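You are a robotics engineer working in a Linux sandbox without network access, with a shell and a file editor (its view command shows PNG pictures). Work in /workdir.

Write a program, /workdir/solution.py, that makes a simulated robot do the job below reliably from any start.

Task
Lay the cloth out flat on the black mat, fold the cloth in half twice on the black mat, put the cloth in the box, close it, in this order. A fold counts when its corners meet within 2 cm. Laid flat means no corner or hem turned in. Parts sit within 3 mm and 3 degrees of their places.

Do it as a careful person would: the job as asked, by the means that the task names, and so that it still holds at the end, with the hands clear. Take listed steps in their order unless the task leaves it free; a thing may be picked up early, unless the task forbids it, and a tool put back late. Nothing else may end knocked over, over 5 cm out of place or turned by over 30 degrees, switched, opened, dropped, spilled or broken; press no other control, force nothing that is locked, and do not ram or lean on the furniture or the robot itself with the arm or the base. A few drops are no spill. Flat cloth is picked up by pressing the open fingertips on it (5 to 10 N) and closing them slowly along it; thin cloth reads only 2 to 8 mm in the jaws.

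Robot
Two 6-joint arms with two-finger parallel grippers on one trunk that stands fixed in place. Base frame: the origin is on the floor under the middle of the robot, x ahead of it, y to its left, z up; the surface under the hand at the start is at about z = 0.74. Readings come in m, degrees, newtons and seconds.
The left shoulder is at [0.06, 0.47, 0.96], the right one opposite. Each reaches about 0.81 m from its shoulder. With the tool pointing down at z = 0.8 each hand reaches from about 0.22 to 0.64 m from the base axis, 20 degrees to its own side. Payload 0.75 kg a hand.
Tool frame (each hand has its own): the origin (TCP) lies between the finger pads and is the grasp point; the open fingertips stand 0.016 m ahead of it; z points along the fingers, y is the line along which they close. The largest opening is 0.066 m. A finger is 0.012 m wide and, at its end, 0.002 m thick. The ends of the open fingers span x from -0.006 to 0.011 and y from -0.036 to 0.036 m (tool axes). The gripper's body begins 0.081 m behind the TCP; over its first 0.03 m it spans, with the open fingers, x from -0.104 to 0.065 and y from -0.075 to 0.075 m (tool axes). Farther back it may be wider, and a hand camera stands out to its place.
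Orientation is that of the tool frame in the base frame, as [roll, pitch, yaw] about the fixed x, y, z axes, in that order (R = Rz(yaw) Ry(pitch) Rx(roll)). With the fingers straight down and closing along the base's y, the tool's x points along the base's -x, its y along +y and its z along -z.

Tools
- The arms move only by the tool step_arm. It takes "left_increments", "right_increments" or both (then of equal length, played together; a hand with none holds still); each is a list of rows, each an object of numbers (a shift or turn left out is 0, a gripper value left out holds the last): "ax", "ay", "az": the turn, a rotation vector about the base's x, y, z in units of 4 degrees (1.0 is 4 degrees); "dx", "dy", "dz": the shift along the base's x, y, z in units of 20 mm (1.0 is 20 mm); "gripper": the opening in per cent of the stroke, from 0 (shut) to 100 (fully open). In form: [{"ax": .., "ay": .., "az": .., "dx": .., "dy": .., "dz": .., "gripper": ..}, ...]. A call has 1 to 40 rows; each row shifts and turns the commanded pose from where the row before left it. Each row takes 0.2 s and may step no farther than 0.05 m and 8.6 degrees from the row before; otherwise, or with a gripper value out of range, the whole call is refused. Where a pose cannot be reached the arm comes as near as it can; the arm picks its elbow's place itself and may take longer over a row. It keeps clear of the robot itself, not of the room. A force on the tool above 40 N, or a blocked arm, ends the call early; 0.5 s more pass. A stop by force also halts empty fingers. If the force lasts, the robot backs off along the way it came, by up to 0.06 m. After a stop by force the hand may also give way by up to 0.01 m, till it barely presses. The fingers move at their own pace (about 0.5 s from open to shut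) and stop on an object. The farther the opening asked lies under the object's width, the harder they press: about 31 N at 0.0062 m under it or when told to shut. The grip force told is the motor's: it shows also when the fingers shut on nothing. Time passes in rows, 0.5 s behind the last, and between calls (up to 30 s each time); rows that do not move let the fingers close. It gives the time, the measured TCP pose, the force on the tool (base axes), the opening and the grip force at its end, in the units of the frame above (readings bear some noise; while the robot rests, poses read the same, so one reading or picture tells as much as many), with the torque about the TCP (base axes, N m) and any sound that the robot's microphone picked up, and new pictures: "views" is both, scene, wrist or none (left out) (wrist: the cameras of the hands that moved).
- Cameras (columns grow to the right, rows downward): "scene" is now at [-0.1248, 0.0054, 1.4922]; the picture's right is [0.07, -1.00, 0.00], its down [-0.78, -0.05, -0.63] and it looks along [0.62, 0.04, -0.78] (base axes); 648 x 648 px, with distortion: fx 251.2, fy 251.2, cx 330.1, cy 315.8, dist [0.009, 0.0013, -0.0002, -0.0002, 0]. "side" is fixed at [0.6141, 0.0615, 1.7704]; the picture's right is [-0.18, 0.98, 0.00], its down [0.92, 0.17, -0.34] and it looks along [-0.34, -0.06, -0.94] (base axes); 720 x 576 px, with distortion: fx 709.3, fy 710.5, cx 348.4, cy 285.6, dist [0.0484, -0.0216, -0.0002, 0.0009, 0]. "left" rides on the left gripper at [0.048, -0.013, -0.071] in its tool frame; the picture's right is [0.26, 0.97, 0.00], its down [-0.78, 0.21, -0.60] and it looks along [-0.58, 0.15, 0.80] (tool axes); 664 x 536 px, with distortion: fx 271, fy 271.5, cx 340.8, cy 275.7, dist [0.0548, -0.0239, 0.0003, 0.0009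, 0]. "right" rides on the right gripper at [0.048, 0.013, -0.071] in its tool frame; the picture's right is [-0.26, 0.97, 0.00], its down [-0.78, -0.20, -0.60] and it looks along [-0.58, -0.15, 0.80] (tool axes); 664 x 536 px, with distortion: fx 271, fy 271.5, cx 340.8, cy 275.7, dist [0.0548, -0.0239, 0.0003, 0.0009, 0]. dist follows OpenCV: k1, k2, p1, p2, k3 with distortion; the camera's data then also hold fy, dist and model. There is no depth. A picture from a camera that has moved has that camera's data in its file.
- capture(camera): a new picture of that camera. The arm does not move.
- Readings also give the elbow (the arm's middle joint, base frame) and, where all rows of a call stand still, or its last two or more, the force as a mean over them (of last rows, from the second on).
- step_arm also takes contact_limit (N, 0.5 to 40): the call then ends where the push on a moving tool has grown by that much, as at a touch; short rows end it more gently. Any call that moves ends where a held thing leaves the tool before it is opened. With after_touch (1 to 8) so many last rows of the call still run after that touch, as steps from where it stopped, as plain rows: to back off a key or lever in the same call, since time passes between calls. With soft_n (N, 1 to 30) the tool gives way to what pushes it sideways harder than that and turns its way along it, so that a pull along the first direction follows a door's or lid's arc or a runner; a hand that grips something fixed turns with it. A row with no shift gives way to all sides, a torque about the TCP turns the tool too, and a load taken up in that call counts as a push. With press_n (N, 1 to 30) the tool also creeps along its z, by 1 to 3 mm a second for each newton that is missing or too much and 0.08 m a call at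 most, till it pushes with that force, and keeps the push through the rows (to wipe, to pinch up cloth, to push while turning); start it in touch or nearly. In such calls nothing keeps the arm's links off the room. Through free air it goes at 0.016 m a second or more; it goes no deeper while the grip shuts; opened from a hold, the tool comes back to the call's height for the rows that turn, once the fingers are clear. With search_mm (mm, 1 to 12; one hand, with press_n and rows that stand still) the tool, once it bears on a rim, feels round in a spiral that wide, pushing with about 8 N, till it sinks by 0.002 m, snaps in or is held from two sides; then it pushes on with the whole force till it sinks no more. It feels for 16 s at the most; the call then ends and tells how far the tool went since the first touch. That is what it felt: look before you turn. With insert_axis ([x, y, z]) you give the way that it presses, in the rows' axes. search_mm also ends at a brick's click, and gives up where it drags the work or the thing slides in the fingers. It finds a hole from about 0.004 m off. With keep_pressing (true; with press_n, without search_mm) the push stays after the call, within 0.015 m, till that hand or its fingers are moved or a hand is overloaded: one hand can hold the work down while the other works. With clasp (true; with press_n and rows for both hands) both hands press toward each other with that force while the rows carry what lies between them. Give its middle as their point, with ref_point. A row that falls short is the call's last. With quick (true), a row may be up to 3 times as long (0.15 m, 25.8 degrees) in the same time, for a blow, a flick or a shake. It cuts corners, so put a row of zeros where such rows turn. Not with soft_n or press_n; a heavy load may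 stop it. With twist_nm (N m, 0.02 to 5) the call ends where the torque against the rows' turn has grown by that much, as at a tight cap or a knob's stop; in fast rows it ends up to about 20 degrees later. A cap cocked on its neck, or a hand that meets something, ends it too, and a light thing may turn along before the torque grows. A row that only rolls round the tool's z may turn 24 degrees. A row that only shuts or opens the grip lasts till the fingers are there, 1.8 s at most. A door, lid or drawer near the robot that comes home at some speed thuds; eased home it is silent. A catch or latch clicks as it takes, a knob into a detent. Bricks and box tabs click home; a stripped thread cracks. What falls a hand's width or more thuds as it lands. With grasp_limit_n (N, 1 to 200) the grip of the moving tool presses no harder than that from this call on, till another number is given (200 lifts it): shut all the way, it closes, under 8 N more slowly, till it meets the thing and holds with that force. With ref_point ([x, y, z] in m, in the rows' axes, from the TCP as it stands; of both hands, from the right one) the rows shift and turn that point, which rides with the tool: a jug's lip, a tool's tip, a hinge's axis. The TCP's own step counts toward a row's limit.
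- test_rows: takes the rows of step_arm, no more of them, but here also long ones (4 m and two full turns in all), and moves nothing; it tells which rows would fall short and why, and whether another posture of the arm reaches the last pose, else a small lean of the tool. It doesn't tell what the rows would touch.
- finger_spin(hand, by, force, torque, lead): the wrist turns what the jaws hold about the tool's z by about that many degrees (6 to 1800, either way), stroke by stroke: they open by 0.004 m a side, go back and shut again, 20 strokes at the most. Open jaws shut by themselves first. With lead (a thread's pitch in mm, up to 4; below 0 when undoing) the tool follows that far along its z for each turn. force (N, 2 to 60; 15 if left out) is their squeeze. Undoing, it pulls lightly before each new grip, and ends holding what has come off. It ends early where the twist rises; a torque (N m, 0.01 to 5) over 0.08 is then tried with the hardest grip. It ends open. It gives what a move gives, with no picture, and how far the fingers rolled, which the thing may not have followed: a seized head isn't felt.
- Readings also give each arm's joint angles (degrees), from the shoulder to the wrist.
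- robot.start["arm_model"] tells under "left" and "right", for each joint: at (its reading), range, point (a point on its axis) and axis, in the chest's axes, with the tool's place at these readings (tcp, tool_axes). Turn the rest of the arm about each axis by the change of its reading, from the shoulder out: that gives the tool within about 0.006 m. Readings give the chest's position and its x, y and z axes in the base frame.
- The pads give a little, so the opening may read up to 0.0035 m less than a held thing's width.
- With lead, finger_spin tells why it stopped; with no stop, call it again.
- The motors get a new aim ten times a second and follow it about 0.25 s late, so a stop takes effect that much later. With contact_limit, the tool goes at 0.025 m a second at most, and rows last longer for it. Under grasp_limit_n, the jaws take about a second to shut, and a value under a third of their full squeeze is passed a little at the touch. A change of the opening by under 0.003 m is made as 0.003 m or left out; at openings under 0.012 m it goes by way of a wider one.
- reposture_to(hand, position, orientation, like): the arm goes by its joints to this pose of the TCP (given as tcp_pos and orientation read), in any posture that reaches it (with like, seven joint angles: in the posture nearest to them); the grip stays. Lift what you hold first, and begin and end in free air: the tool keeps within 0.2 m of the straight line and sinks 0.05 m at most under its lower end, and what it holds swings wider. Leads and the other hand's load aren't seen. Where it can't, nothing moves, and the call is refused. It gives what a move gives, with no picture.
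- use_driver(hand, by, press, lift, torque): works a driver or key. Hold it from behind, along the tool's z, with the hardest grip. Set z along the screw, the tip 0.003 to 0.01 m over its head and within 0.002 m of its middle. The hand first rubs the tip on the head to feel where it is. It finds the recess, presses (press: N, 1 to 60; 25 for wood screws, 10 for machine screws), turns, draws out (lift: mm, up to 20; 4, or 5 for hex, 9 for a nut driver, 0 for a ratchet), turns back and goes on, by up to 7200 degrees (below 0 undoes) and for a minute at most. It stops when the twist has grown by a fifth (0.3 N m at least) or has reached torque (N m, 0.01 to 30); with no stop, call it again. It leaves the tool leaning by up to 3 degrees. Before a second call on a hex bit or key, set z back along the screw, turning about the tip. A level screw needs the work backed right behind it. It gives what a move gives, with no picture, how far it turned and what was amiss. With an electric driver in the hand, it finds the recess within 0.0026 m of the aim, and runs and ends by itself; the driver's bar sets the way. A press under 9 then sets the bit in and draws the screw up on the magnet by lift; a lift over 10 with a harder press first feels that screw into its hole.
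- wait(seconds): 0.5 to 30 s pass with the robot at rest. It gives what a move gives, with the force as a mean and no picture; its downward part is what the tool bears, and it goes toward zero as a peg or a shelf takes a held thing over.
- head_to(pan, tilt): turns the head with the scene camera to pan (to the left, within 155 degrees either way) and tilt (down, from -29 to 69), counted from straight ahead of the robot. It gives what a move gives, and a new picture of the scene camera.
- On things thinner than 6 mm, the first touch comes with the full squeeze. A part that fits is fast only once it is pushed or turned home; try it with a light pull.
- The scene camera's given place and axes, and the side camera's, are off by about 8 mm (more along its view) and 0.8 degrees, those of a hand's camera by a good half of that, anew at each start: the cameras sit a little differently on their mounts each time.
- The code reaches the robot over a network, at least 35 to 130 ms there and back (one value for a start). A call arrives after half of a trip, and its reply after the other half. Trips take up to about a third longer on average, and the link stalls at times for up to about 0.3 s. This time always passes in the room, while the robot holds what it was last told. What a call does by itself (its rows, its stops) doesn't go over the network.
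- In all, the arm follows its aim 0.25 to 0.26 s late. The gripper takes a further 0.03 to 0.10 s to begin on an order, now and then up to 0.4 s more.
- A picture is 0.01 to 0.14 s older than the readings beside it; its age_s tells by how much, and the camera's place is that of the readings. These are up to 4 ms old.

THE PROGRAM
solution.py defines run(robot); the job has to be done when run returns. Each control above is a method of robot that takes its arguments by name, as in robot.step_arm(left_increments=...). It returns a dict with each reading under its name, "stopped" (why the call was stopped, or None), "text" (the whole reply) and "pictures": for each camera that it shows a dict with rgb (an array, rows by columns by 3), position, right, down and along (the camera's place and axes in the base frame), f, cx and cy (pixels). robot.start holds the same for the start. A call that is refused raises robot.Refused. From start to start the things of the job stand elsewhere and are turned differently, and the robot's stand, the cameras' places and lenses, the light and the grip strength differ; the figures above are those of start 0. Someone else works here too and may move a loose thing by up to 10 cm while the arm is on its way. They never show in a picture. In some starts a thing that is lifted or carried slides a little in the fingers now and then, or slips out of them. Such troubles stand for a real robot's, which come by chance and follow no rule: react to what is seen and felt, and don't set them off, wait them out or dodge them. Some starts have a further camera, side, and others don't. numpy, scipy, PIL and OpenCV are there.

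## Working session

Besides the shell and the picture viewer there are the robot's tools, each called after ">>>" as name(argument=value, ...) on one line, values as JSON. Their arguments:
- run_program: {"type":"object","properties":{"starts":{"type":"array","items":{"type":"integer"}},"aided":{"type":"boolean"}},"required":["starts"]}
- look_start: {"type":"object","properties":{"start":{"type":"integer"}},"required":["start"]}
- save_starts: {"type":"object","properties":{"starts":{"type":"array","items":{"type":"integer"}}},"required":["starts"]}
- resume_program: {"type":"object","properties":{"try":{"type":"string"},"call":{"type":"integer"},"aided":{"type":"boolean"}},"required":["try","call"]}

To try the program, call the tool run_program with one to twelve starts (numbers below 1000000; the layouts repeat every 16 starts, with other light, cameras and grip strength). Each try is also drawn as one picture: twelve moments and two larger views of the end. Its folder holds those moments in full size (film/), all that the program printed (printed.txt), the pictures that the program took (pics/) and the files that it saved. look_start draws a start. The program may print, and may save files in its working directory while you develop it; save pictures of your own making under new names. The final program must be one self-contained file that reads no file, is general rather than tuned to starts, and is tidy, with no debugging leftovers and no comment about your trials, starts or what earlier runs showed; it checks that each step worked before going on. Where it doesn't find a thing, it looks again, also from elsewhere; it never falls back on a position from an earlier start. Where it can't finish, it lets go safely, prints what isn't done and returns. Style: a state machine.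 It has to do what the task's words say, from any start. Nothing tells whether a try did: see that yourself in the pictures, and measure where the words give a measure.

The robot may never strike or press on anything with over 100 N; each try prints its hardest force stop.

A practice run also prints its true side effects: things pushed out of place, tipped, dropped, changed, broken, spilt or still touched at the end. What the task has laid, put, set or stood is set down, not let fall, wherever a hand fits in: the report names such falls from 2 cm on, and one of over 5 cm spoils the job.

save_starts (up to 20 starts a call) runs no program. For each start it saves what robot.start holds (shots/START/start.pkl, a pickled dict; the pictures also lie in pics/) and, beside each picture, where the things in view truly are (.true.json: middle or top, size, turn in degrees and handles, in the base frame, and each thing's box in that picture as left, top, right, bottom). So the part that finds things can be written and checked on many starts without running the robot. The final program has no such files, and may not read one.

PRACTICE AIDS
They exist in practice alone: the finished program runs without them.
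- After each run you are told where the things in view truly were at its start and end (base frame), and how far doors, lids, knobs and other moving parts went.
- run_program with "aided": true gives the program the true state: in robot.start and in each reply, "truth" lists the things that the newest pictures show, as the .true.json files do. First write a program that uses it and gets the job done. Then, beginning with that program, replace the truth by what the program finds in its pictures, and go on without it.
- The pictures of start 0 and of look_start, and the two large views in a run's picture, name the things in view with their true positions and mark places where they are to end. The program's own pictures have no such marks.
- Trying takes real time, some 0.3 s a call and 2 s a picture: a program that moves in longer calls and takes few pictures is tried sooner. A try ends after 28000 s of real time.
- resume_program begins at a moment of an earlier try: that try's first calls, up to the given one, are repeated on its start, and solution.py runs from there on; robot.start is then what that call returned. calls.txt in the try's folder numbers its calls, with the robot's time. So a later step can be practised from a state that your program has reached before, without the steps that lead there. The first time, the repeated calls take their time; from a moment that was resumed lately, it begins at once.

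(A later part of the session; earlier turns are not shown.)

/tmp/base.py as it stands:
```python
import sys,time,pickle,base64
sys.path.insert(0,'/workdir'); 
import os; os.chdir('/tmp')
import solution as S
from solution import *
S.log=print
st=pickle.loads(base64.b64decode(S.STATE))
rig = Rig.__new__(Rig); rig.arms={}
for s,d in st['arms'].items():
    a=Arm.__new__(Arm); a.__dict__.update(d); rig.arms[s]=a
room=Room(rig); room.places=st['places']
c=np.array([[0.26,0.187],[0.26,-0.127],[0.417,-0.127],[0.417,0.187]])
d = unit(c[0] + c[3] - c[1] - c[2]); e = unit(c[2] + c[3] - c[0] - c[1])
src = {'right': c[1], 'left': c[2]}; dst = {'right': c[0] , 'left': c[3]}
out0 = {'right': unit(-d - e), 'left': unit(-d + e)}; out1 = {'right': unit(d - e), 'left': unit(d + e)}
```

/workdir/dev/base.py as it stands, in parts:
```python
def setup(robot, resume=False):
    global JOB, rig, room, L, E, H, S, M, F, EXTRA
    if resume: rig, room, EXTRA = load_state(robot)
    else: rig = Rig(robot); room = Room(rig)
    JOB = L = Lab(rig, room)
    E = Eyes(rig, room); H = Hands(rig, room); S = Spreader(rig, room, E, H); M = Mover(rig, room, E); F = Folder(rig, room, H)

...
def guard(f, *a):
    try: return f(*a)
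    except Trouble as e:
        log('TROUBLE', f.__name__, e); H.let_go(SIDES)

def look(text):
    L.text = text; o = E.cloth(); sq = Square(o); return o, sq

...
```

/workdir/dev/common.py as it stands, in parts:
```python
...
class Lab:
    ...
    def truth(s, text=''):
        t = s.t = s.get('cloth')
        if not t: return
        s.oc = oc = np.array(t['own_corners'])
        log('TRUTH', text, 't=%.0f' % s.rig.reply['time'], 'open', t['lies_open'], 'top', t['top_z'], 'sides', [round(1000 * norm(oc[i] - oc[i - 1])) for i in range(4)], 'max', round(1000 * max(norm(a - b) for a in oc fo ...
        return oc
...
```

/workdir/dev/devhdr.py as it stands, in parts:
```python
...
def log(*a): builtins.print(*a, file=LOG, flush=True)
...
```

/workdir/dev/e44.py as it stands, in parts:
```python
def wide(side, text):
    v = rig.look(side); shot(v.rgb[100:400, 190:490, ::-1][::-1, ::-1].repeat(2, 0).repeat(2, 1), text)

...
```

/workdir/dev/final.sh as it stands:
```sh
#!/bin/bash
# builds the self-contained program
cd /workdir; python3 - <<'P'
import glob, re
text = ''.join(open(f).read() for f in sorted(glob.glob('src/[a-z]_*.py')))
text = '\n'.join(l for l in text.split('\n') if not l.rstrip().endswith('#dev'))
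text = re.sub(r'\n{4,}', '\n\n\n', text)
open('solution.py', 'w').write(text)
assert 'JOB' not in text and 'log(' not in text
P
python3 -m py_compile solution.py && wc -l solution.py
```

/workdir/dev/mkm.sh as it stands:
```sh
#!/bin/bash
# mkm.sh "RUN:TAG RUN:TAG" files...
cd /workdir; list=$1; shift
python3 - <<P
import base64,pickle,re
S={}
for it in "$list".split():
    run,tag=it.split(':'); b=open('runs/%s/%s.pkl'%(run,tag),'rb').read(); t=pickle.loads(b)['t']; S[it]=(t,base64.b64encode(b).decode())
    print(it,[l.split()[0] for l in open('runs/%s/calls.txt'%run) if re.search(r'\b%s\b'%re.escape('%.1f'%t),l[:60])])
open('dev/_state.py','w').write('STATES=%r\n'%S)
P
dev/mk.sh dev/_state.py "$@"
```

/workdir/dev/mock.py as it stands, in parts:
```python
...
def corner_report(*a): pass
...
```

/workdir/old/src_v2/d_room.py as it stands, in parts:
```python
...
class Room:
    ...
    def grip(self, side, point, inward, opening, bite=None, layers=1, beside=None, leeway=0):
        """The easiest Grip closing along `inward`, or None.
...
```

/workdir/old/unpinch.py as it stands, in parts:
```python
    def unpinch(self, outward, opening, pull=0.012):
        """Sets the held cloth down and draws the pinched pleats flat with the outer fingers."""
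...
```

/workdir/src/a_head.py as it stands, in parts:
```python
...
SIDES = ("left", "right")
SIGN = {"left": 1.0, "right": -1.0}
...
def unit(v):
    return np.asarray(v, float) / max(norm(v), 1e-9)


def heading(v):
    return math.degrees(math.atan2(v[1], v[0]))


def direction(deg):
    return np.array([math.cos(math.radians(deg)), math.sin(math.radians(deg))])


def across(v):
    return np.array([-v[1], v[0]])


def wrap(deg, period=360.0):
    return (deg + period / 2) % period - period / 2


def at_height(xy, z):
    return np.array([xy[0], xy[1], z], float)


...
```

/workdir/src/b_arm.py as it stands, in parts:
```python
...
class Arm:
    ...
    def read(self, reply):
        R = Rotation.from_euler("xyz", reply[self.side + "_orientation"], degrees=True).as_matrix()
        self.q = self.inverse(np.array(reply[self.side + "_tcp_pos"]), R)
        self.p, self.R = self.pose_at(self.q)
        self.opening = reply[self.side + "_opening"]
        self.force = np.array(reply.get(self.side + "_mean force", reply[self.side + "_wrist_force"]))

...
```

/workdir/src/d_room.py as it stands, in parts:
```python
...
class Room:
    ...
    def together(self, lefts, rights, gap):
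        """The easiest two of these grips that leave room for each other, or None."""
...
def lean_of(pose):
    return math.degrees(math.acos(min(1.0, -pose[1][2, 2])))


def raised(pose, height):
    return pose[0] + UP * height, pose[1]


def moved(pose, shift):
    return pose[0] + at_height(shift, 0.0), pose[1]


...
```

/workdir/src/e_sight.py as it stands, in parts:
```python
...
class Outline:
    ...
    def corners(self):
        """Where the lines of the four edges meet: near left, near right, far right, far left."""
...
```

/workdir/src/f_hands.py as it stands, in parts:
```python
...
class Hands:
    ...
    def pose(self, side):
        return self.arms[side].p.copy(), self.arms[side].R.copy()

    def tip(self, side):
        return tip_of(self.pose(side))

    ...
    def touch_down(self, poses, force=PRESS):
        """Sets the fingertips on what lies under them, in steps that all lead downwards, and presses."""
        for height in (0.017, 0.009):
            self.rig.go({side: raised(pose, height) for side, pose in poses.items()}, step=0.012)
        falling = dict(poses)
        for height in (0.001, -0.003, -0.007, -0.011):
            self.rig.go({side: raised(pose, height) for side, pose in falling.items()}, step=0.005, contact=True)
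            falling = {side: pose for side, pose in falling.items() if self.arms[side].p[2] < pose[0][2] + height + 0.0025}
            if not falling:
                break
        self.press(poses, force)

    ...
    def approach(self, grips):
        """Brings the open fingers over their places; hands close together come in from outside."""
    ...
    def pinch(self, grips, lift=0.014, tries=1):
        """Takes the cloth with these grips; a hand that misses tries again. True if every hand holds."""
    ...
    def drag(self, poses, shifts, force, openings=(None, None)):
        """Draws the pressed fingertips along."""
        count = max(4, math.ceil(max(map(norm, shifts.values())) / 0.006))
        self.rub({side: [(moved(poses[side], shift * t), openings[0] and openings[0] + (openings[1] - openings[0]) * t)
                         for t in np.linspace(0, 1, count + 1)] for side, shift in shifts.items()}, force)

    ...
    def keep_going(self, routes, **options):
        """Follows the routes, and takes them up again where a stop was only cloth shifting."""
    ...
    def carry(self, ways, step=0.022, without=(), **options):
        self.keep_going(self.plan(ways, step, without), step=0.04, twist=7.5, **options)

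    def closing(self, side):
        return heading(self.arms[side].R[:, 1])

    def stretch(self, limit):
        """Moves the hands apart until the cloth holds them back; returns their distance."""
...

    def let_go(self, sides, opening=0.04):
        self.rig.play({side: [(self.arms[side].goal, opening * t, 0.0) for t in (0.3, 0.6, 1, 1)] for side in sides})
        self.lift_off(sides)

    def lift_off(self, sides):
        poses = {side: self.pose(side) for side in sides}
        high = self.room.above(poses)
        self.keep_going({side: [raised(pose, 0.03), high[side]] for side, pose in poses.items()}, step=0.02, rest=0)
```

```bash
cd /workdir; grep -v TRUTH runs/075_start32/log.txt | cut -c1-200; sed -i "s/assert 'JOB' not in text and 'log(' not in text/assert 'JOB' not in text and ' log(' not in text/" dev/final.sh; cat dev/pick.py | head -20; ls runs/075_start32
```

```text
STATE 074_start32:fold_once1 346.1
SQUARE [313. 318. 319. 311.] skew 5 share 1.004 ragged 2 blunt [ 6. 14.  6. 13.]
[[ 0.2626  0.1467]
 [ 0.2561 -0.1662]
 [ 0.574  -0.1761]
 [ 0.574   0.1428]] [[-0.6953  0.7188]
 [-0.7251 -0.6886]
 [ 0.696  -0.718 ]
 [ 0.7115  0.7026]]
  TIPS start c0(7,-2,13) c1(9,10,1) c2(-2,2,1) c3(-13,-16,20)
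  TIPS wait c0(7,-2,13) c1(9,10,1) c2(-2,2,1) c3(-13,-16,20)
  TIPS wait c0(7,-2,13) c1(9,10,1) c2(-2,2,1) c3(-13,-16,20)
  TIPS wait c0(7,-2,13) c1(9,10,1) c2(-2,2,1) c3(-13,-16,20)
  TIPS pressed c0 c0(1,1,0) c1(9,10,1) c2(-2,2,1) c3(-13,-16,20)
  TIPS after 0.5 s c0(3,1,11) c1(9,10,1) c2(-2,2,1) c3(-13,-16,20)
  TIPS pressed c0 c0(0,2,1) c1(9,10,1) c2(-2,2,1) c3(-13,-16,20)
  TIPS after 30.0 s c0(3,1,11) c1(9,10,1) c2(-2,2,1) c3(-13,-16,20)
  TIPS pressed c3 c0(4,3,9) c1(9,10,1) c2(-2,4,1) c3(7,0,5)
  TIPS after 0.5 s c0(4,3,9) c1(9,10,1) c2(-1,4,1) c3(1,-4,14)
  TIPS pressed c3 c0(4,3,9) c1(9,10,1) c2(-1,4,1) c3(6,-1,0)
  TIPS after 30.0 s c0(4,3,9) c1(9,10,1) c2(-1,4,1) c3(1,-4,14)
  TIPS shoved c0(4,3,9) c1(19,19,1) c2(-1,4,1) c3(1,-4,14)
  TIPS pressed c1 c0(4,3,9) c1(16,15,1) c2(-1,4,1) c3(1,-4,14)
  TIPS after 0.5 s c0(4,3,9) c1(16,14,1) c2(-1,4,1) c3(1,-4,14)
  TIPS pressed c1 c0(4,3,9) c1(14,13,1) c2(-1,4,1) c3(1,-4,14)
  TIPS after 30.0 s c0(4,3,9) c1(14,12,1) c2(-1,4,1) c3(1,-4,14)
  TIPS wait c0(4,3,9) c1(14,12,1) c2(-1,4,1) c3(1,-4,14)
SQUARE [306. 311. 324. 318.] skew 13 share 1.001 ragged 6 blunt [ 6. 11.  7.  3.]
CORNERS end k0=c0 in4 lat5 z9 b6 | k1=c1 in9 lat-5 z1 b11 | k2=c2 in4 lat-7 z1 b7 | k3=c3 in7 lat1 z14 b3
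"""pick.py W COLS NAMES... : NAMES like 074_start32:12,13"""
import sys,cv2,numpy as np,glob
W=int(sys.argv[1]); C=int(sys.argv[2]); ims=[]
for a in sys.argv[3:]:
    d,ks=a.split(':'); fs=sorted(glob.glob('/workdir/runs/%s*/shot*.png'%d))
    for k in ks.split(','):
        im=cv2.resize(cv2.imread(fs[int(k)-1] if int(k)>0 else fs[int(k)]),(W,W),interpolation=cv2.INTER_AREA); cv2.putText(im,d[-2:]+':'+k,(3,W-6),0,0.5,(255,255,255),1); ims.append(im)
while len(ims)%C: ims.append(np.zeros_like(ims[0]))
cv2.imwrite('/workdir/view/m.png',np.vstack([np.hstack(ims[i:i+C]) for i in range(0,len(ims),C)]))
calls.txt
film
film.png
log.txt
pics
printed.txt
shot01.png
shot02.png
shot03.png
shot04.png
shot05.png
shot06.png
shot07.png
shot08.png
shot09.png
shot10.png
shot11.png
shot12.png
shot13.png
shot14.png
shot15.png
shot16.png
snap01.pkl
snap02.pkl
solution.py
trace.txt
```

```bash
cd /workdir; cat old/unpinch.py; grep -ln "unpinch" runs/*/solution.py | sed 's/runs.//; s/_start.*//' | uniq | tr '\n' ' '; echo; grep -n "unpinch" dev/*.py | cut -c1-200 | head; grep -n -A22 "def comb\|def untuck" old/src_v6/*.py | cut -d- -f3- | cut -c1-170 | head -70
```

```text
    def unpinch(self, outward, opening, pull=0.012):
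        """Sets the held cloth down and draws the pinched pleats flat with the outer fingers."""
        poses = {}
        for side, way in outward.items():
            R = self.arms[side].R
            level = turn(at_height(across(unit(R[:2, 1])) * math.degrees(math.asin(R[2, 1])), 0.0)) @ R
            tip = at_height(self.tip(side)[:2] - way * 0.008, TABLE + 0.003 + 0.007 * math.sin(math.radians(lean_of((None, level)))))
            poses[side] = with_tip(tip, level)
        if self.room.strain(poses).max() > 3.0:
            return self.let_go(list(outward))
        self.keep_going({side: [pose] for side, pose in poses.items()}, step=0.005, contact=True)
        self.touch_down(poses, 6.0, settle=False)
        paths = {}
        for side, way in outward.items():
            line = unit(poses[side][1][:2, 1])
            line *= np.sign(line @ way)
            paths[side] = [(moved(poses[side], line * opening * t / 2), opening * t) for t in np.linspace(0, 1, 9)]
            paths[side] += [(moved(paths[side][-1][0], way * pull * t), opening) for t in np.linspace(0.25, 1, 4)]
        self.rub(paths, 6.0)
        self.lift_off(list(outward))

057 
old/src_v6/g_spread.py:93:    def comb(self, square, indices):
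        """Strokes tips that stand up or lie over the cloth outwards, with a finger that barely clears it."""
        hands, routes = self.hands, {}
        for k in indices:
            side, out = square_side(k), square.outward[k]
            grips = self.room.grips(side, square.corners[k] + out * 0.020, heading(out), 0.03, leeway=15)
            if grips:
                end = raised(tilted(grips[0].pose, out, 0.006, 0.03), self.COMB)
                routes[side] = [moved(end, -out * 0.06), end]
        if routes:
            hands.approach([Grip(side, route[0], None, 0.03, 0.0) for side, route in routes.items()])
            self.rig.settle({side: route[0] for side, route in routes.items()}, step=0.012, tries=2)
            JOB.tips('comb', routes)  #dev
            hands.skim(routes)
            JOB.tips('combed', routes)  #dev
            hands.lift_off(list(routes))

old/src_v6/g_spread.py:110:    def untuck(self, square, indices):
        """Presses tips that curl under from outside onto the mat and draws them out."""
        hands, routes, shifts = self.hands, {}, {}
        for k in indices:
            side, out = square_side(k), square.outward[k]
            grips = self.room.grips(side, square.corners[k] - out * (square.blunt[k] + self.TUCK), heading(out), 0.0, leeway=15)
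            if grips:
                routes[side] = [raised(moved(grips[0].pose, out * back), height) for back, height in self.SLOPE]
                shifts[side] = out * (square.blunt[k] + self.TUCK)
        if routes:
            hands.approach([Grip(side, route[0], None, 0.0, 0.0) for side, route in routes.items()])
            self.rig.settle({side: route[0] for side, route in routes.items()}, step=0.012, tries=2)
            JOB.tips('untuck', routes)  #dev
            hands.skim(routes, 0.004)
            poses = {side: route[-1] for side, route in routes.items()}
            hands.press(poses, 5.0)
            JOB.tips('pressed', routes)  #dev
            hands.drag(poses, shifts, 5.0)
            hands.lift_off(list(routes))


def square_side(corner):
    """The hand for a corner: near left, near right, far right or far left."""
```

```bash
cd /workdir; python3 dev/pick.py 330 5 075_start32:1,2,3,6,7,10,11,12,14,16
```

```text
(no output)
```

View /workdir/view/m.png

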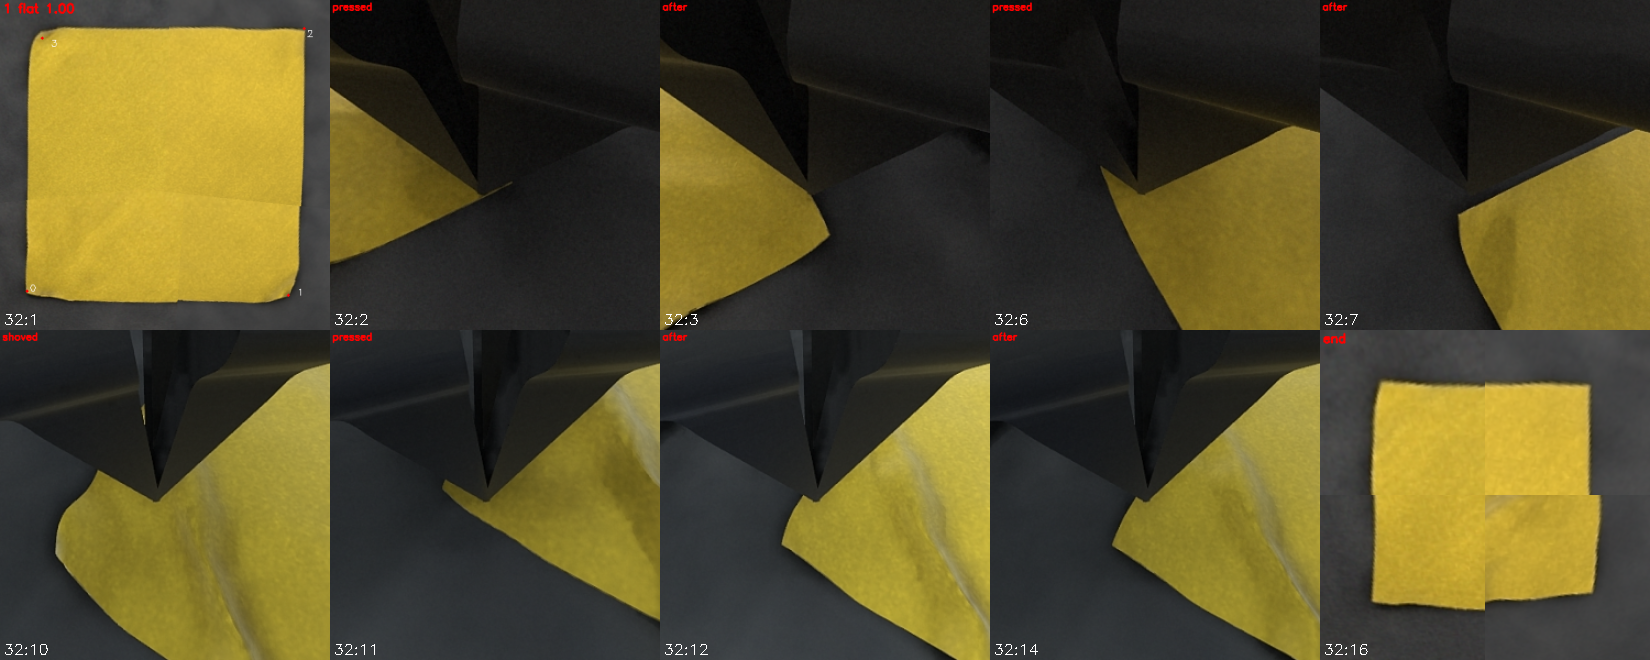

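```bash
cd /workdir; for d in runs/074_start*; do echo "== $d"; grep -E "^(CORNERS|UNEVEN|SQUARE|== fold_once|CHOSEN)" $d/log.txt | sed '/== fold_once/q' | awk '/^SQUARE/{s=$0} /^UNEVEN/{u=$2} /^CHOSEN/{print u, substr(s,8), substr($0,8,60)} /fold_once/{print u, substr(s,8), "OK"}' | cut -c1-170; done 2>&1 | head -120
```

```text
== runs/074_start32
23.16 [ 95. 242. 126. 213.] skew 33 share 0.194 ragged 52 blunt [52.  2. 24. 28.] [('left', 'c0/4mm', np.float64(2.5)), ('right', 'c2/4mm', np
15.74 [259. 300. 266. 326.] skew 15 share 0.454 ragged 131 blunt [189.   1.   1.  12.] [('left', 'c1/3mm', np.float64(1.5)), ('right', 'c2/1mm', np
17.42 [406. 312. 443.  89.] skew 63 share 0.453 ragged 116 blunt [  2.  12. 210.  55.] [('left', 'c3/1mm', np.float64(3.2)), ('right', 'c2/2mm', np
15.59 [423. 201. 254. 240.] skew 143 share 0.459 ragged 93 blunt [ 24.  12. 135.   5.] [('left', 'c3/2mm', np.float64(4.8)), ('right', 'c2/5mm', np
2.16 [314. 287. 299. 318.] skew 18 share 0.943 ragged 23 blunt [ 8.  8.  7. 21.] [('left', 'c0/0mm', np.float64(1.5)), ('right', 'c1/1mm', np
0.97 [313. 318. 320. 311.] skew 5 share 1.005 ragged 2 blunt [ 6. 15.  6. 13.] OK
== runs/074_start34
21.51 [261. 171. 154. 170.] skew 63 share 0.252 ragged 71 blunt [46. 19. 18. 21.] [('left', 'c0/1mm', np.float64(2.5)), ('right', 'c2/5mm', np
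15.68 [186. 208. 286. 268.] skew 142 share 0.456 ragged 22 blunt [20. 12. 15.  7.] [('left', 'c3/3mm', np.float64(2.3)), ('right', 'c2/5mm', np
3.11 [291. 326. 320. 275.] skew 43 share 0.922 ragged 33 blunt [10.  8. 33.  8.] [('left', 'c0/4mm', np.float64(2.4)), ('right', 'c1/4mm', np
1.21 [309. 322. 313. 312.] skew 3 share 0.997 ragged 3 blunt [ 4. 18. 16.  8.] [('left', 'c3/6mm', np.float64(6.0)), ('right', 'c2/7mm', np
1.98 [320. 289. 309. 318.] skew 14 share 0.975 ragged 12 blunt [ 6.  8.  8. 12.] [('left', 'c0/4mm', np.float64(2.3)), ('right', 'c1/3mm', np
0.97 [313. 320. 317. 312.] skew 3 share 1.011 ragged 2 blunt [ 4. 15.  9.  8.] OK
== runs/074_start35
22.91 [224. 131. 204. 203.] skew 103 share 0.203 ragged 59 blunt [ 2. 33.  6. 69.] [('left', 'c3/3mm', np.float64(2.7)), ('right', 'c2/7mm', np
8.64 [250. 313. 244. 318.] skew 7 share 0.703 ragged 48 blunt [ 3.  4.  8. 45.] [('left', 'c0/1mm', np.float64(0.5)), ('right', 'c1/23mm', n
8.05 [256. 301. 242. 265.] skew 24 share 0.723 ragged 11 blunt [ 5. 20.  3.  3.] [('left', 'c1/25mm', np.float64(5.6)), ('right', 'c2/13mm', 
7.38 [309. 222. 317. 245.] skew 17 share 0.747 ragged 13 blunt [19.  1. 13.  4.] [('left', 'c0/4mm', np.float64(2.4)), ('right', 'c3/5mm', np
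2.23 [316. 309. 313. 313.] skew 3 share 0.981 ragged 13 blunt [34. 11.  5.  7.] [('left', 'c1/20mm', np.float64(4.1)), ('right', 'c2/7mm', n
2.23 [316. 286. 319. 313.] skew 21 share 0.962 ragged 4 blunt [25.  2.  9.  4.] [('left', 'c0/6mm', np.float64(2.0)), ('right', 'c3/13mm', n
2.40 [317. 314. 311. 315.] skew 6 share 0.994 ragged 8 blunt [36.  7. 14.  2.] [('left', 'c1/18mm', np.float64(4.7)), ('right', 'c2/6mm', n
2.48 [317. 283. 317. 310.] skew 24 share 0.958 ragged 5 blunt [20.  3. 10.  1.] [('left', 'c0/5mm', np.float64(1.9)), ('right', 'c3/13mm', n
2.04 [319. 313. 316. 315.] skew 3 share 1.004 ragged 6 blunt [31.  7. 13.  4.] [('left', 'c1/17mm', np.float64(5.6)), ('right', 'c2/6mm', n
1.25 [314. 314. 317. 312.] skew 1 share 1.001 ragged 3 blunt [19.  8. 10.  4.] [('left', 'c0/8mm', np.float64(0.9)), ('right', 'c3/16mm', n
1.63 [320. 312. 308. 310.] skew 5 share 0.988 ragged 4 blunt [24. 11.  8.  0.] [('left', 'c2/5mm', np.float64(3.1)), ('right', 'c3/19mm', n
== runs/074_start36
23.59 [219. 161. 126. 133.] skew 56 share 0.179 ragged 53 blunt [ 6. 62. 15.  4.] [('left', 'c3/5mm', np.float64(2.8)), ('right', 'c2/5mm', np
23.63 [184. 139. 136. 125.] skew 28 share 0.178 ragged 39 blunt [ 2. 37. 10.  3.] [('left', 'c0/5mm', np.float64(2.6)), ('right', 'c1/100mm', 
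23.16 [154. 156. 194. 117.] skew 36 share 0.194 ragged 45 blunt [14. 44. 41.  6.] [('left', 'c3/4mm', np.float64(2.0)), ('right', 'c2/6mm', np
13.36 [241. 263. 190. 241.] skew 60 share 0.537 ragged 52 blunt [30. 18.  4. 13.] [('left', 'c0/5mm', np.float64(1.4)), ('right', 'c1/4mm', np
4.43 [272. 315. 271. 314.] skew 10 share 0.850 ragged 8 blunt [20. 30.  2. 11.] [('left', 'c3/2mm', np.float64(4.4)), ('right', 'c2/8mm', np
1.93 [317. 293. 301. 321.] skew 31 share 0.954 ragged 5 blunt [ 6. 22.  2. 17.] [('left', 'c0/3mm', np.float64(1.3)), ('right', 'c1/6mm', np
1.15 [313. 317. 314. 314.] skew 7 share 1.005 ragged 2 blunt [ 7. 17.  3. 10.] [('left', 'c3/3mm', np.float64(5.4)), ('right', 'c2/6mm', np
0.95 [317. 311. 306. 317.] skew 5 share 0.997 ragged 3 blunt [ 7. 14.  1.  8.] OK
== runs/074_start37
21.99 [246. 331. 106. 165.] skew 190 share 0.235 ragged 60 blunt [  5. 132.   2.  15.] [('left', 'c0/4mm', np.float64(3.2)), ('right', 'c2/38mm', n
16.71 [358. 191. 281. 216.] skew 97 share 0.420 ragged 93 blunt [  1.  34.  27. 142.] [('left', 'c0/7mm', np.float64(3.8)), ('right', 'c3/5mm', np
5.44 [324. 322. 244. 287.] skew 21 share 0.856 ragged 10 blunt [23. 11. 19.  5.] [('left', 'c1/4mm', np.float64(5.9)), ('right', 'c2/5mm', np
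5.46 [337. 313. 244. 292.] skew 33 share 0.868 ragged 8 blunt [24.  9. 18.  4.] [('left', 'c1/6mm', np.float64(4.6)), ('right', 'c2/5mm', np
3.71 [317. 267. 315. 317.] skew 32 share 0.932 ragged 36 blunt [26.  1. 15.  9.] [('left', 'c0/14mm', np.float64(1.3)), ('right', 'c3/15mm', 
1.07 [319. 317. 311. 304.] skew 4 share 0.995 ragged 7 blunt [16.  8.  6.  6.] [('left', 'c0/12mm', np.float64(0.7)), ('right', 'c3/9mm', n
1.07 [317. 313. 314. 308.] skew 1 share 0.993 ragged 5 blunt [16.  7.  3.  8.] [('left', 'c2/6mm', np.float64(2.7)), ('right', 'c3/8mm', np
0.61 [311. 317. 317. 315.] skew 5 share 1.010 ragged 2 blunt [4. 6. 5. 9.] OK
== runs/074_start38
23.41 [205. 142. 154. 116.] skew 22 share 0.185 ragged 48 blunt [ 1. 50. 16. 19.] [('left', 'c0/5mm', np.float64(1.5)), ('right', 'c2/6mm', np
14.22 [186. 293. 300. 317.] skew 80 share 0.507 ragged 92 blunt [109.  13.   3.  28.] [('left', 'c1/4mm', np.float64(1.8)), ('right', 'c2/14mm', n
7.12 [306. 222. 275. 300.] skew 15 share 0.766 ragged 10 blunt [ 8.  5.  1. 26.] [('left', 'c0/5mm', np.float64(2.4)), ('right', 'c3/8mm', np
1.12 [318. 319. 315. 309.] skew 7 share 1.009 ragged 3 blunt [ 7.  5. 15. 17.] [('left', 'c3/5mm', np.float64(3.2)), ('right', 'c2/11mm', n
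0.87 [318. 304. 310. 312.] skew 6 share 0.986 ragged 6 blunt [ 9.  6.  8. 12.] OK
== runs/074_start39
22.77 [117. 170. 156. 212.] skew 45 share 0.208 ragged 61 blunt [40. 10. 20. 20.] [('left', 'c3/4mm', np.float64(1.3)), ('right', 'c0/13mm', n
23.34 [161. 159. 119. 157.] skew 18 share 0.188 ragged 51 blunt [16. 13. 12. 50.] [('left', 'c3/54mm', np.float64(3.8)), ('right', 'c1/29mm', 
10.31 [264. 291. 272. 262.] skew 36 share 0.644 ragged 61 blunt [23.  0. 23. 77.] [('left', 'c0/5mm', np.float64(0.8)), ('right', 'c1/1mm', np
2.21 [311. 308. 309. 286.] skew 17 share 0.939 ragged 13 blunt [ 1. 29.  9.  4.] [('left', 'c3/3mm', np.float64(1.1)), ('right', 'c2/6mm', np
1.84 [319. 291. 314. 320.] skew 16 share 0.994 ragged 19 blunt [ 7. 11.  1. 13.] [('left', 'c0/2mm', np.float64(2.2)), ('right', 'c1/4mm', np
1.96 [310. 328. 320. 290.] skew 20 share 0.997 ragged 17 blunt [ 1. 20.  8.  7.] [('left', 'c3/4mm', np.float64(5.1)), ('right', 'c2/1mm', np
1.03 [317. 303. 316. 302.] skew 2 share 0.982 ragged 9 blunt [ 6. 14.  8.  4.] OK
== runs/074_start41
23.30 [152. 170. 127. 192.] skew 19 share 0.190 ragged 47 blunt [74. 12.  7. 20.] [('left', 'c0/40mm', np.float64(4.2)), ('right', 'c2/5mm', n
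21.55 [342.  51. 302. 132.] skew 75 share 0.251 ragged 17 blunt [30. 12. 24. 26.] [('left', 'c0/5mm', np.float64(0.5)), ('right', 'c2/3mm', np
15.52 [398. 156. 407. 239.] skew 37 share 0.462 ragged 104 blunt [  1.   2.  99. 163.] [('left', 'c0/4mm', np.float64(2.9)), ('right', 'c1/5mm', np
1.38 [299. 313. 299. 311.] skew 7 share 0.957 ragged 13 blunt [13.  6.  0.  3.] [('left', 'c2/4mm', np.float64(3.0)), ('right', 'c3/4mm', np
0.84 [306. 312. 316. 312.] skew 4 share 0.988 ragged 9 blunt [13.  6.  9.  6.] OK
== runs/074_start42
23.71 [214. 154. 148. 165.] skew 12 share 0.175 ragged 76 blunt [30.  8.  8. 84.] [('left', 'c0/8mm', np.float64(2.3)), ('right', 'c2/29mm', n
15.48 [416. 216. 227. 195.] skew 67 share 0.463 ragged 53 blunt [48. 16. 62. 24.] [('left', 'c1/3mm', np.float64(1.8)), ('right', 'c3/4mm', np
14.32 [361. 219. 382. 136.] skew 70 share 0.504 ragged 51 blunt [17.  9. 63. 66.] [('left', 'c1/1mm', np.float64(5.1)), ('right', 'c2/33mm', n
17.43 [190. 324. 169. 433.] skew 64 share 0.395 ragged 83 blunt [101.  13.  12. 128.] [('left', 'c0/7mm', np.float64(1.6)), ('right', 'c2/45mm', n
17.26 [153. 373. 185. 321.] skew 76 share 0.401 ragged 75 blunt [69. 20. 23. 87.] [('left', 'c0/5mm', np.float64(3.3)), ('right', 'c0/97mm', n
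17.36 [132. 292. 169. 287.] skew 88 share 0.397 ragged 21 blunt [13. 17. 45.  4.] [('left', 'c3/5mm', np.float64(2.8)), ('right', 'c2/33mm', n
9.80 [249. 285. 199. 327.] skew 3 share 0.662 ragged 34 blunt [13. 49.  7. 22.] [('left', 'c0/0mm', np.float64(2.2)), ('right', 'c1/11mm', n
1.46 [308. 315. 312. 316.] skew 4 share 0.989 ragged 3 blunt [ 1. 22.  5. 17.] [('left', 'c1/6mm', np.float64(5.0)), ('right', 'c2/6mm', np
1.62 [312. 297. 311. 311.] skew 3 share 0.956 ragged 12 blunt [24.  3. 16.  2.] [('left', 'c0/5mm', np.float64(2.4)), ('right', 'c3/12mm', n
1.49 [312. 310. 318. 313.] skew 3 share 0.989 ragged 9 blunt [22.  3. 19.  3.] [('left', 'c0/7mm', np.float64(1.4)), ('right', 'c3/17mm', n
1.14 [313. 315. 308. 316.] skew 10 share 0.991 ragged 4 blunt [17.  5. 17.  3.] OK
== runs/074_start43
22.31 [162. 154. 159. 185.] skew 18 share 0.224 ragged 39 blunt [11. 48. 27. 31.] [('left', 'c3/4mm', np.float64(2.7)), ('right', 'c0/43mm', n
11.67 [248. 204. 226. 344.] skew 39 share 0.596 ragged 33 blunt [48.  5. 16. 10.] [('left', 'c2/3mm', np.float64(1.6)), ('right', 'c1/78mm', n
8.56 [278. 321. 204. 316.] skew 47 share 0.781 ragged 14 blunt [12.  1.  8. 19.] [('left', 'c3/6mm', np.float64(4.1)), ('right', 'c0/11mm', n
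1.11 [305. 303. 310. 324.] skew 1 share 0.974 ragged 7 blunt [17.  1. 10. 12.] [('left', 'c2/1mm', np.float64(2.7)), ('right', 'c1/18mm', n
1.01 [321. 306. 310. 312.] skew 3 share 0.990 ragged 6 blunt [15.  4. 10.  8.] [('left', 'c3/9mm', np.float64(6.3)), ('right', 'c0/4mm', np
1.30 [320. 309. 311. 317.] skew 9 share 0.998 ragged 4 blunt [20.  7. 13.  7.] [('left', 'c0/3mm', np.float64(2.4)), ('right', 'c1/9mm', np
1.58 [309. 298. 308. 317.] skew 21 share 0.950 ragged 6 blunt [14. 14. 16. 13.] [('left', 'c3/2mm', np.float64(5.9)), ('right', 'c0/3mm', np
1.28 [315. 316. 312. 318.] skew 0 share 1.003 ragged 3 blunt [19. 10. 13.  7.] [('left', 'c2/2mm', np.float64(2.8)), ('right', 'c1/14mm', n
1.12 [319. 315. 311. 311.] skew 1 share 0.998 ragged 3 blunt [17.  7. 10.  8.] [('left', 'c3/6mm', np.float64(6.4)), ('right', 'c0/3mm', np
1.27 [317. 316. 313. 314.] skew 4 share 1.004 ragged 3 blunt [19.  1. 13.  8.] [('left', 'c2/3mm', np.float64(3.6)), ('right', 'c1/15mm', n
1.28 [319. 319. 312. 308.] skew 8 share 1.002 ragged 3 blunt [19.  5. 13.  4.] [('left', 'c3/17mm', np.float64(7.4)), ('right', 'c0/4mm', n
1.32 [320. 316. 309. 314.] skew 13 share 1.003 ragged 3 blunt [20.  6. 12.  5.] [('left', 'c0/3mm', np.float64(2.3)), ('right', 'c1/16mm', n
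== runs/074_start45
23.20 [245. 141. 137. 163.] skew 21 share 0.193 ragged 60 blunt [10. 59.  7.  7.] [('left', 'c3/64mm', np.float64(2.2)), ('right', 'c2/11mm', 
10.98 [205. 293. 198. 306.] skew 26 share 0.621 ragged 16 blunt [ 3.  8.  4. 32.] [('left', 'c0/9mm', np.float64(0.3)), ('right', 'c2/49mm', n
14.09 [372. 180. 412. 335.] skew 168 share 0.558 ragged 114 blunt [211.  26.  22.   1.] [('left', 'c1/10mm', np.float64(2.6)), ('right', 'c2/51mm', 
8.23 [328. 208. 293. 314.] skew 59 share 0.798 ragged 28 blunt [29. 11.  4.  1.] [('left', 'c0/12mm', np.float64(2.9)), ('right', 'c3/13mm', 
1.17 [315. 315. 305. 314.] skew 6 share 0.992 ragged 4 blunt [18.  6.  1.  4.] [('left', 'c1/25mm', np.float64(5.5)), ('right', 'c2/14mm', 
1.46 [302. 305. 311. 311.] skew 7 share 0.963 ragged 3 blunt [22.  1.  3.  1.] [('left', 'c0/11mm', np.float64(1.3)), ('right', 'c3/9mm', n
1.08 [315. 302. 306. 319.] skew 5 share 0.983 ragged 3 blunt [16.  3.  3.  2.] [('left', 'c2/11mm', np.float64(2.5)), ('right', 'c3/11mm', 
1.34 [311. 308. 310. 316.] skew 21 share 0.985 ragged 4 blunt [19.  1.  9.  1.] [('left', 'c2/11mm', np.float64(2.0)), ('right', 'c3/10mm', 
1.10 [309. 319. 310. 311.] skew 10 share 0.991 ragged 3 blunt [ 4. 17.  1. 12.] [('left', 'c1/6mm', np.float64(6.4)), ('right', 'c0/11mm', n
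1.83 [318. 291. 298. 315.] skew 8 share 0.961 ragged 10 blunt [ 8. 14.  5.  6.] [('left', 'c2/13mm', np.float64(1.9)), ('right', 'c3/8mm', n
0.92 [310. 313. 310. 317.] skew 3 share 0.994 ragged 2 blunt [ 6. 14.  2.  9.] OK
== runs/074_start46
21.69 [157. 199. 167. 188.] skew 60 share 0.246 ragged 49 blunt [ 2. 26. 34. 11.] [('left', 'c3/59mm', np.float64(5.7)), ('right', 'c1/45mm', 
22.20 [ 80. 257. 141. 273.] skew 14 share 0.228 ragged 45 blunt [ 3. 51. 19. 62.] [('left', 'c0/8mm', np.float64(2.0)), ('right', 'c2/18mm', n
16.93 [400. 149. 405. 213.] skew 28 share 0.412 ragged 96 blunt [  9.  12.  91. 164.] [('left', 'c1/4mm', np.float64(3.1)), ('right', 'c2/9mm', np
17.84 [187. 402. 187. 333.] skew 75 share 0.381 ragged 90 blunt [150.   5.  33.  60.] [('left', 'c1/14mm', np.float64(5.6)), ('right', 'c0/9mm', n
16.52 [236. 378. 143. 224.] skew 104 share 0.427 ragged 70 blunt [ 8.  5.  2. 89.] [('left', 'c2/21mm', np.float64(5.0)), ('right', 'c0/4mm', n
16.08 [394. 180. 394. 186.] skew 1 share 0.442 ragged 89 blunt [126. 117.   2.   3.] [('left', 'c3/9mm', np.float64(6.5)), ('right', 'c0/20mm', n
15.46 [171. 405. 205. 406.] skew 6 share 0.464 ragged 92 blunt [114.   5.   2. 135.] [('left', 'c2/0mm', np.float64(3.2)), ('right', 'c3/12mm', n
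17.99 [315. 443.  81. 401.] skew 116 share 0.447 ragged 110 blunt [ 17. 197.  33.  10.] [('left', 'c3/5mm', np.float64(2.3)), ('right', 'c0/23mm', n
1.39 [317. 317. 304. 298.] skew 3 share 0.963 ragged 10 blunt [12.  6. 21.  1.] [('left', 'c2/15mm', np.float64(1.7)), ('right', 'c1/27mm', 
3.79 [317. 319. 318. 266.] skew 29 share 0.950 ragged 24 blunt [10.  6. 25.  0.] [('left', 'c3/5mm', np.float64(3.5)), ('right', 'c0/8mm', np
1.37 [316. 305. 316. 319.] skew 4 share 1.001 ragged 3 blunt [11.  5. 21.  6.] [('left', 'c2/15mm', np.float64(2.2)), ('right', 'c1/26mm', 
```

```bash
cd /workdir; grep -l "TRUTH untuck" runs/*/log.txt | tr '\n' ' '; grep -n "COMB\|TUCK\|SLOPE" old/src_v6/g_spread.py | head -4; grep -n -A14 "def skim" old/src_v6/f_hands.py | cut -d- -f2-; for d in runs/059_start{0,2,4,6,7,13,24}; do [ -f $d/log.txt ] && { echo $d; grep -E "^CORNERS" $d/log.txt | cut -c1-150 | head -8; }; done
```

```text
runs/059_start0/log.txt runs/059_start10/log.txt runs/059_start13/log.txt runs/059_start4/log.txt runs/059_start5/log.txt runs/059_start7/log.txt runs/059_start9/log.txt 9:    COMB, TUCK, SLOPE = 0.004, 0.004, ((0.024, 0.010), (0.008, 0.007), (0.0, 0.002))
100:                end = raised(tilted(grips[0].pose, out, 0.006, 0.03), self.COMB)
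115:            grips = self.room.grips(side, square.corners[k] - out * (square.blunt[k] + self.TUCK), heading(out), 0.0, leeway=15)
117:                routes[side] = [raised(moved(grips[0].pose, out * back), height) for back, height in self.SLOPE]
128:    def skim(self, routes, step=0.006):
        """Follows routes close over the mat in short goes, so that no error of height builds up."""
        for k in range(1, len(next(iter(routes.values())))):
            count = math.ceil(max(norm(route[k][0] - route[k - 1][0]) for route in routes.values()) / (3 * step))
            for t in np.arange(1, count + 1) / count:
                self.rig.go({side: (route[k - 1][0] + (route[k][0] - route[k - 1][0]) * t, route[k][1]) for side, route in routes.items()},
                            step=step, rest=0)

    def keep_going(self, routes, **options):
        """Follows the routes, and takes them up again where a stop was only cloth shifting."""
        for _ in range(5):
            if self.rig.follow(routes, **options) or not self.rig.slipped():
                break
            offs = np.sum([[norm(p - self.arms[side].p) + 0.003 * norm(turn_vector(R @ self.arms[side].R.T)) for p, R in route]
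                           for side, route in routes.items()], axis=0)
runs/059_start0
CORNERS laid k0=c2 in8 lat-1 z1 b7 | k1=c1 in14 lat0 z1 b14 | k2=c0 in3 lat2 z1 b8 | k3=c3 in1 lat4 z5 b2
CORNERS untucked k0=c2 in2 lat-2 z1 b1 | k1=c1 in16 lat1 z8 b17 | k2=c0 in3 lat3 z1 b8 | k3=c3 in1 lat3 z5 b2
CORNERS combed k0=c2 in2 lat-1 z1 b2 | k1=c1 in12 lat4 z2 b11 | k2=c0 in4 lat1 z1 b9 | k3=c3 in1 lat5 z5 b3
CORNERS untucked k0=c2 in3 lat-2 z1 b3 | k1=c1 in14 lat5 z6 b14 | k2=c0 in3 lat1 z1 b7 | k3=c3 in-0 lat4 z5 b1
CORNERS combed k0=c2 in3 lat-1 z1 b2 | k1=c1 in11 lat3 z1 b10 | k2=c0 in2 lat5 z1 b7 | k3=c3 in-3 lat5 z5 b2
runs/059_start4
CORNERS laid k0=c3 in1 lat5 z1 b2 | k1=c0 in6 lat3 z3 b9 | k2=c1 in8 lat3 z1 b8 | k3=c2 in8 lat6 z14 b1
CORNERS untucked k0=c3 in2 lat3 z1 b1 | k1=c0 in6 lat3 z3 b9 | k2=c1 in10 lat4 z1 b9 | k3=c2 in8 lat5 z14 b1
CORNERS combed k0=c3 in1 lat4 z1 b1 | k1=c0 in6 lat3 z3 b10 | k2=c1 in9 lat3 z1 b9 | k3=c2 in3 lat6 z8 b1
CORNERS untucked k0=c3 in2 lat4 z1 b2 | k1=c0 in6 lat3 z3 b9 | k2=c1 in10 lat4 z1 b9 | k3=c2 in5 lat7 z8 b1
CORNERS combed k0=c3 in1 lat5 z1 b2 | k1=c0 in5 lat2 z3 b9 | k2=c1 in10 lat3 z1 b9 | k3=c2 in4 lat6 z7 b1
runs/059_start6
runs/059_start7
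CORNERS laid k0=c3 in5 lat3 z1 b8 | k1=c0 in1 lat3 z1 b3 | k2=c1 in13 lat2 z1 b9 | k3=c2 in3 lat-0 z1 b3
CORNERS untucked k0=c3 in5 lat3 z1 b9 | k1=c0 in1 lat3 z1 b3 | k2=c1 in15 lat1 z5 b12 | k3=c2 in2 lat-0 z1 b3
CORNERS combed k0=c3 in5 lat3 z1 b9 | k1=c0 in-1 lat2 z1 b1 | k2=c1 in15 lat-2 z4 b11 | k3=c2 in2 lat4 z1 b3
CORNERS combed k0=c3 in5 lat3 z1 b9 | k1=c0 in-1 lat2 z1 b1 | k2=c1 in13 lat-1 z2 b8 | k3=c2 in3 lat3 z1 b4
runs/059_start13
CORNERS laid k0=c3 in2 lat-12 z1 b7 | k1=c2 in-5 lat-1 z1 b9 | k2=c1 in1 lat8 z8 b3 | k3=c0 in7 lat3 z10 b2
CORNERS untucked k0=c3 in0 lat-10 z1 b5 | k1=c2 in-5 lat-1 z1 b9 | k2=c1 in1 lat7 z8 b4 | k3=c0 in6 lat3 z10 b3
CORNERS untucked k0=c3 in-0 lat-8 z1 b4 | k1=c2 in-6 lat-2 z1 b8 | k2=c1 in1 lat10 z8 b2 | k3=c0 in7 lat3 z10 b2
CORNERS combed k0=c3 in-0 lat-8 z1 b4 | k1=c2 in-6 lat-2 z1 b8 | k2=c1 in1 lat10 z5 b2 | k3=c0 in8 lat4 z10 b1
runs/059_start24
CORNERS laid k0=c2 in-7 lat-14 z16 b1 | k1=c1 in6 lat-3 z4 b5 | k2=c0 in3 lat2 z10 b3 | k3=c3 in5 lat-1 z1 b9
CORNERS combed k0=c2 in-10 lat-13 z4 b2 | k1=c1 in6 lat-3 z4 b5 | k2=c0 in3 lat2 z10 b2 | k3=c3 in6 lat-1 z1 b10
CORNERS combed k0=c2 in-12 lat-13 z6 b4 | k1=c1 in6 lat-3 z4 b5 | k2=c0 in3 lat2 z10 b2 | k3=c3 in6 lat-0 z1 b10
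```

```bash
cd /workdir; cp -r src old/src_v7; python3 - <<'E'
import re
p='src/f_hands.py'; s=open(p).read()
s=s.replace('''        for height in (0.017, 0.009):
            self.rig.go({side: raised(pose, height) for side, pose in poses.items()}, step=0.012)
''','''        for height in (0.017, 0.009):
            if any(self.arms[side].p[2] > pose[0][2] + height - 0.004 for side, pose in poses.items()):
                self.rig.go({side: raised(pose, height) for side, pose in poses.items()}, step=0.012)
''')
s=s.replace('''    def let_go(self, sides, opening=0.04):''','''    def unpinch(self, outward, opening, force=6.0):
        """Sets the held pleats down and draws them flat: one finger holds the cloth while the other moves outwards."""
        grips = {side: self.room.grips(side, self.tip(side)[:2] + way * opening / 2, self.closing(side), opening) for side, way in outward.items()}
        grips = {side: [grip for grip in options if grip.pose[1][:, 1] @ self.arms[side].R[:, 1] > 0] for side, options in grips.items()}
        if not all(grips.values()):
            return self.let_go(list(outward))
        poses = {side: moved(options[0].pose, -outward[side] * opening / 2) for side, options in grips.items()}
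        self.keep_going({side: [raised(pose, 0.010)] for side, pose in poses.items()}, step=0.01)
        self.touch_down(poses, force)
        for side in poses: JOB.wide(side, 'down')  #dev
        self.drag(poses, {side: way * opening / 2 for side, way in outward.items()}, force, (0.012, opening))
        for side in poses: JOB.wide(side, 'open')  #dev
        self.lift_off(list(outward))

    def let_go(self, sides, opening=0.04):''')
open(p,'w').write(s)
E
cat > dev/e47.py <<'E'
def go(sq, ks, mode, way, flip=False):
    """ks: left, right corner"""
    pts = dict(zip(SIDES, (sq.corners[k] for k in ks))); outs = dict(zip(SIDES, (sq.outward[k] for k in ks)))
    line = unit(pts['left'] - pts['right']); inward = across(line) * np.sign(across(line) @ (sq.middle - pts['left']))
    W = 0.046
    if mode == 'edge':
        outs = {s: line * SIGN[s] for s in SIDES}; spots = {s: pts[s] - outs[s] * (0.010 + W / 2) + inward * 0.008 for s in SIDES}; final = {s: direction(90 * SIGN[s]) for s in SIDES}
    else:
        spots = {s: pts[s] - outs[s] * (0.011 + W / 2) for s in SIDES}; final = {s: direction(SIGN[s] * (90 - 45 * way)) for s in SIDES}
    grips = room.together(*[room.grips(s, spots[s], heading(outs[s]), W, leeway=15) for s in SIDES], 0.04)
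    log('GO', mode, way, [(round(g.closing), round(lean_of(g.pose))) for g in grips])
    H.approach(grips)
    if not H.pinch(grips, lift=0.02): H.let_go(SIDES); return
    for s in SIDES: L.wide(s, 'held ' + mode)
    first = {s: H.closing(s) for s in SIDES}; closing = {s: first[s] + wrap(heading(final[s]) - heading(outs[s])) for s in SIDES}
    span = H.span(); mid = (H.tip('left') + H.tip('right'))[:2] / 2
    start, end = (0.23, 0.585) if way > 0 else (0.66, 0.285)
    H.carry({s: [(at_height(H.tip(s), 0.84), first[s]), ((0.43, SIGN[s] * span / 2, 1.07), closing[s])] for s in SIDES})
    span = H.stretch(0.40); log('SPAN', span); span -= 0.010; L.truth('hang')
    drop = 0.305 if mode == 'edge' else 0.29
    course = ((start, 0.74 + drop + 0.035), (start + way * 0.01, 0.74 + drop), (start + way * 0.10, 0.74 + drop - 0.04), (end - way * 0.11, 0.83), (end - way * 0.04, 0.775), (end, 0.754))
    H.carry({s: [((x, -0.005 + SIGN[s] * span / 2, z), closing[s]) for x, z in course] for s in SIDES})
    L.truth('laid')
    H.unpinch(final, 0.056)

def run(robot):
    setup(robot, True)
    o, sq = look('flat'); corner_report(o, sq, 'start')
    for ks, mode, way in (((3, 2), 'edge', 1), ((0, 1), 'diag', -1), ((3, 2), 'edge', -1)):
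        guard(go, sq, ks, mode, way); o, sq = look(mode); corner_report(o, sq, mode)
E
dev/mkm.sh "074_start32:fold_once1" dev/base.py dev/e47.py
```

```text
074_start32:fold_once1 ['200']
built
```

>>> resume_program(try="074_start32", call=200, aided=true)

```text
start 32: the program ran to its end; ended at 504 s after 108 calls; force stops 0; side effects: none; picture: runs/076_start32/film.png
truly, at the start (base frame, m): cloth middle [0.454, 0.008, 0.764], its own corners [[0.368, 0.081, 0.741], [0.45, -0.004, 0.741], [0.454, -0.095, 0.751], [0.493, 0.087, 0.741]], 21% lying open; black mat top [0.483, 0.03, 0.74], turned -90.0 degrees; box top [0.416, 0.294, 0.744], turned -4.0 degrees; cloth box middle [0.416, 0.294, 0.77], turned -4.0 degrees; box lid middle [0.383, -0.254, 0.759], turned 94.0 degrees
truly, at the end (base frame, m): cloth middle [0.38, 0.005, 0.745], its own corners [[0.501, 0.158, 0.741], [0.521, -0.139, 0.752], [0.278, -0.151, 0.742], [0.275, 0.115, 0.759]], 78% lying open; black mat top [0.483, 0.03, 0.74], turned -90.0 degrees; box top [0.413, 0.389, 0.744], turned -4.0 degrees; cloth box middle [0.413, 0.389, 0.77], turned -4.0 degrees; box lid middle [0.362, -0.468, 0.759], turned 90.0 degrees
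```

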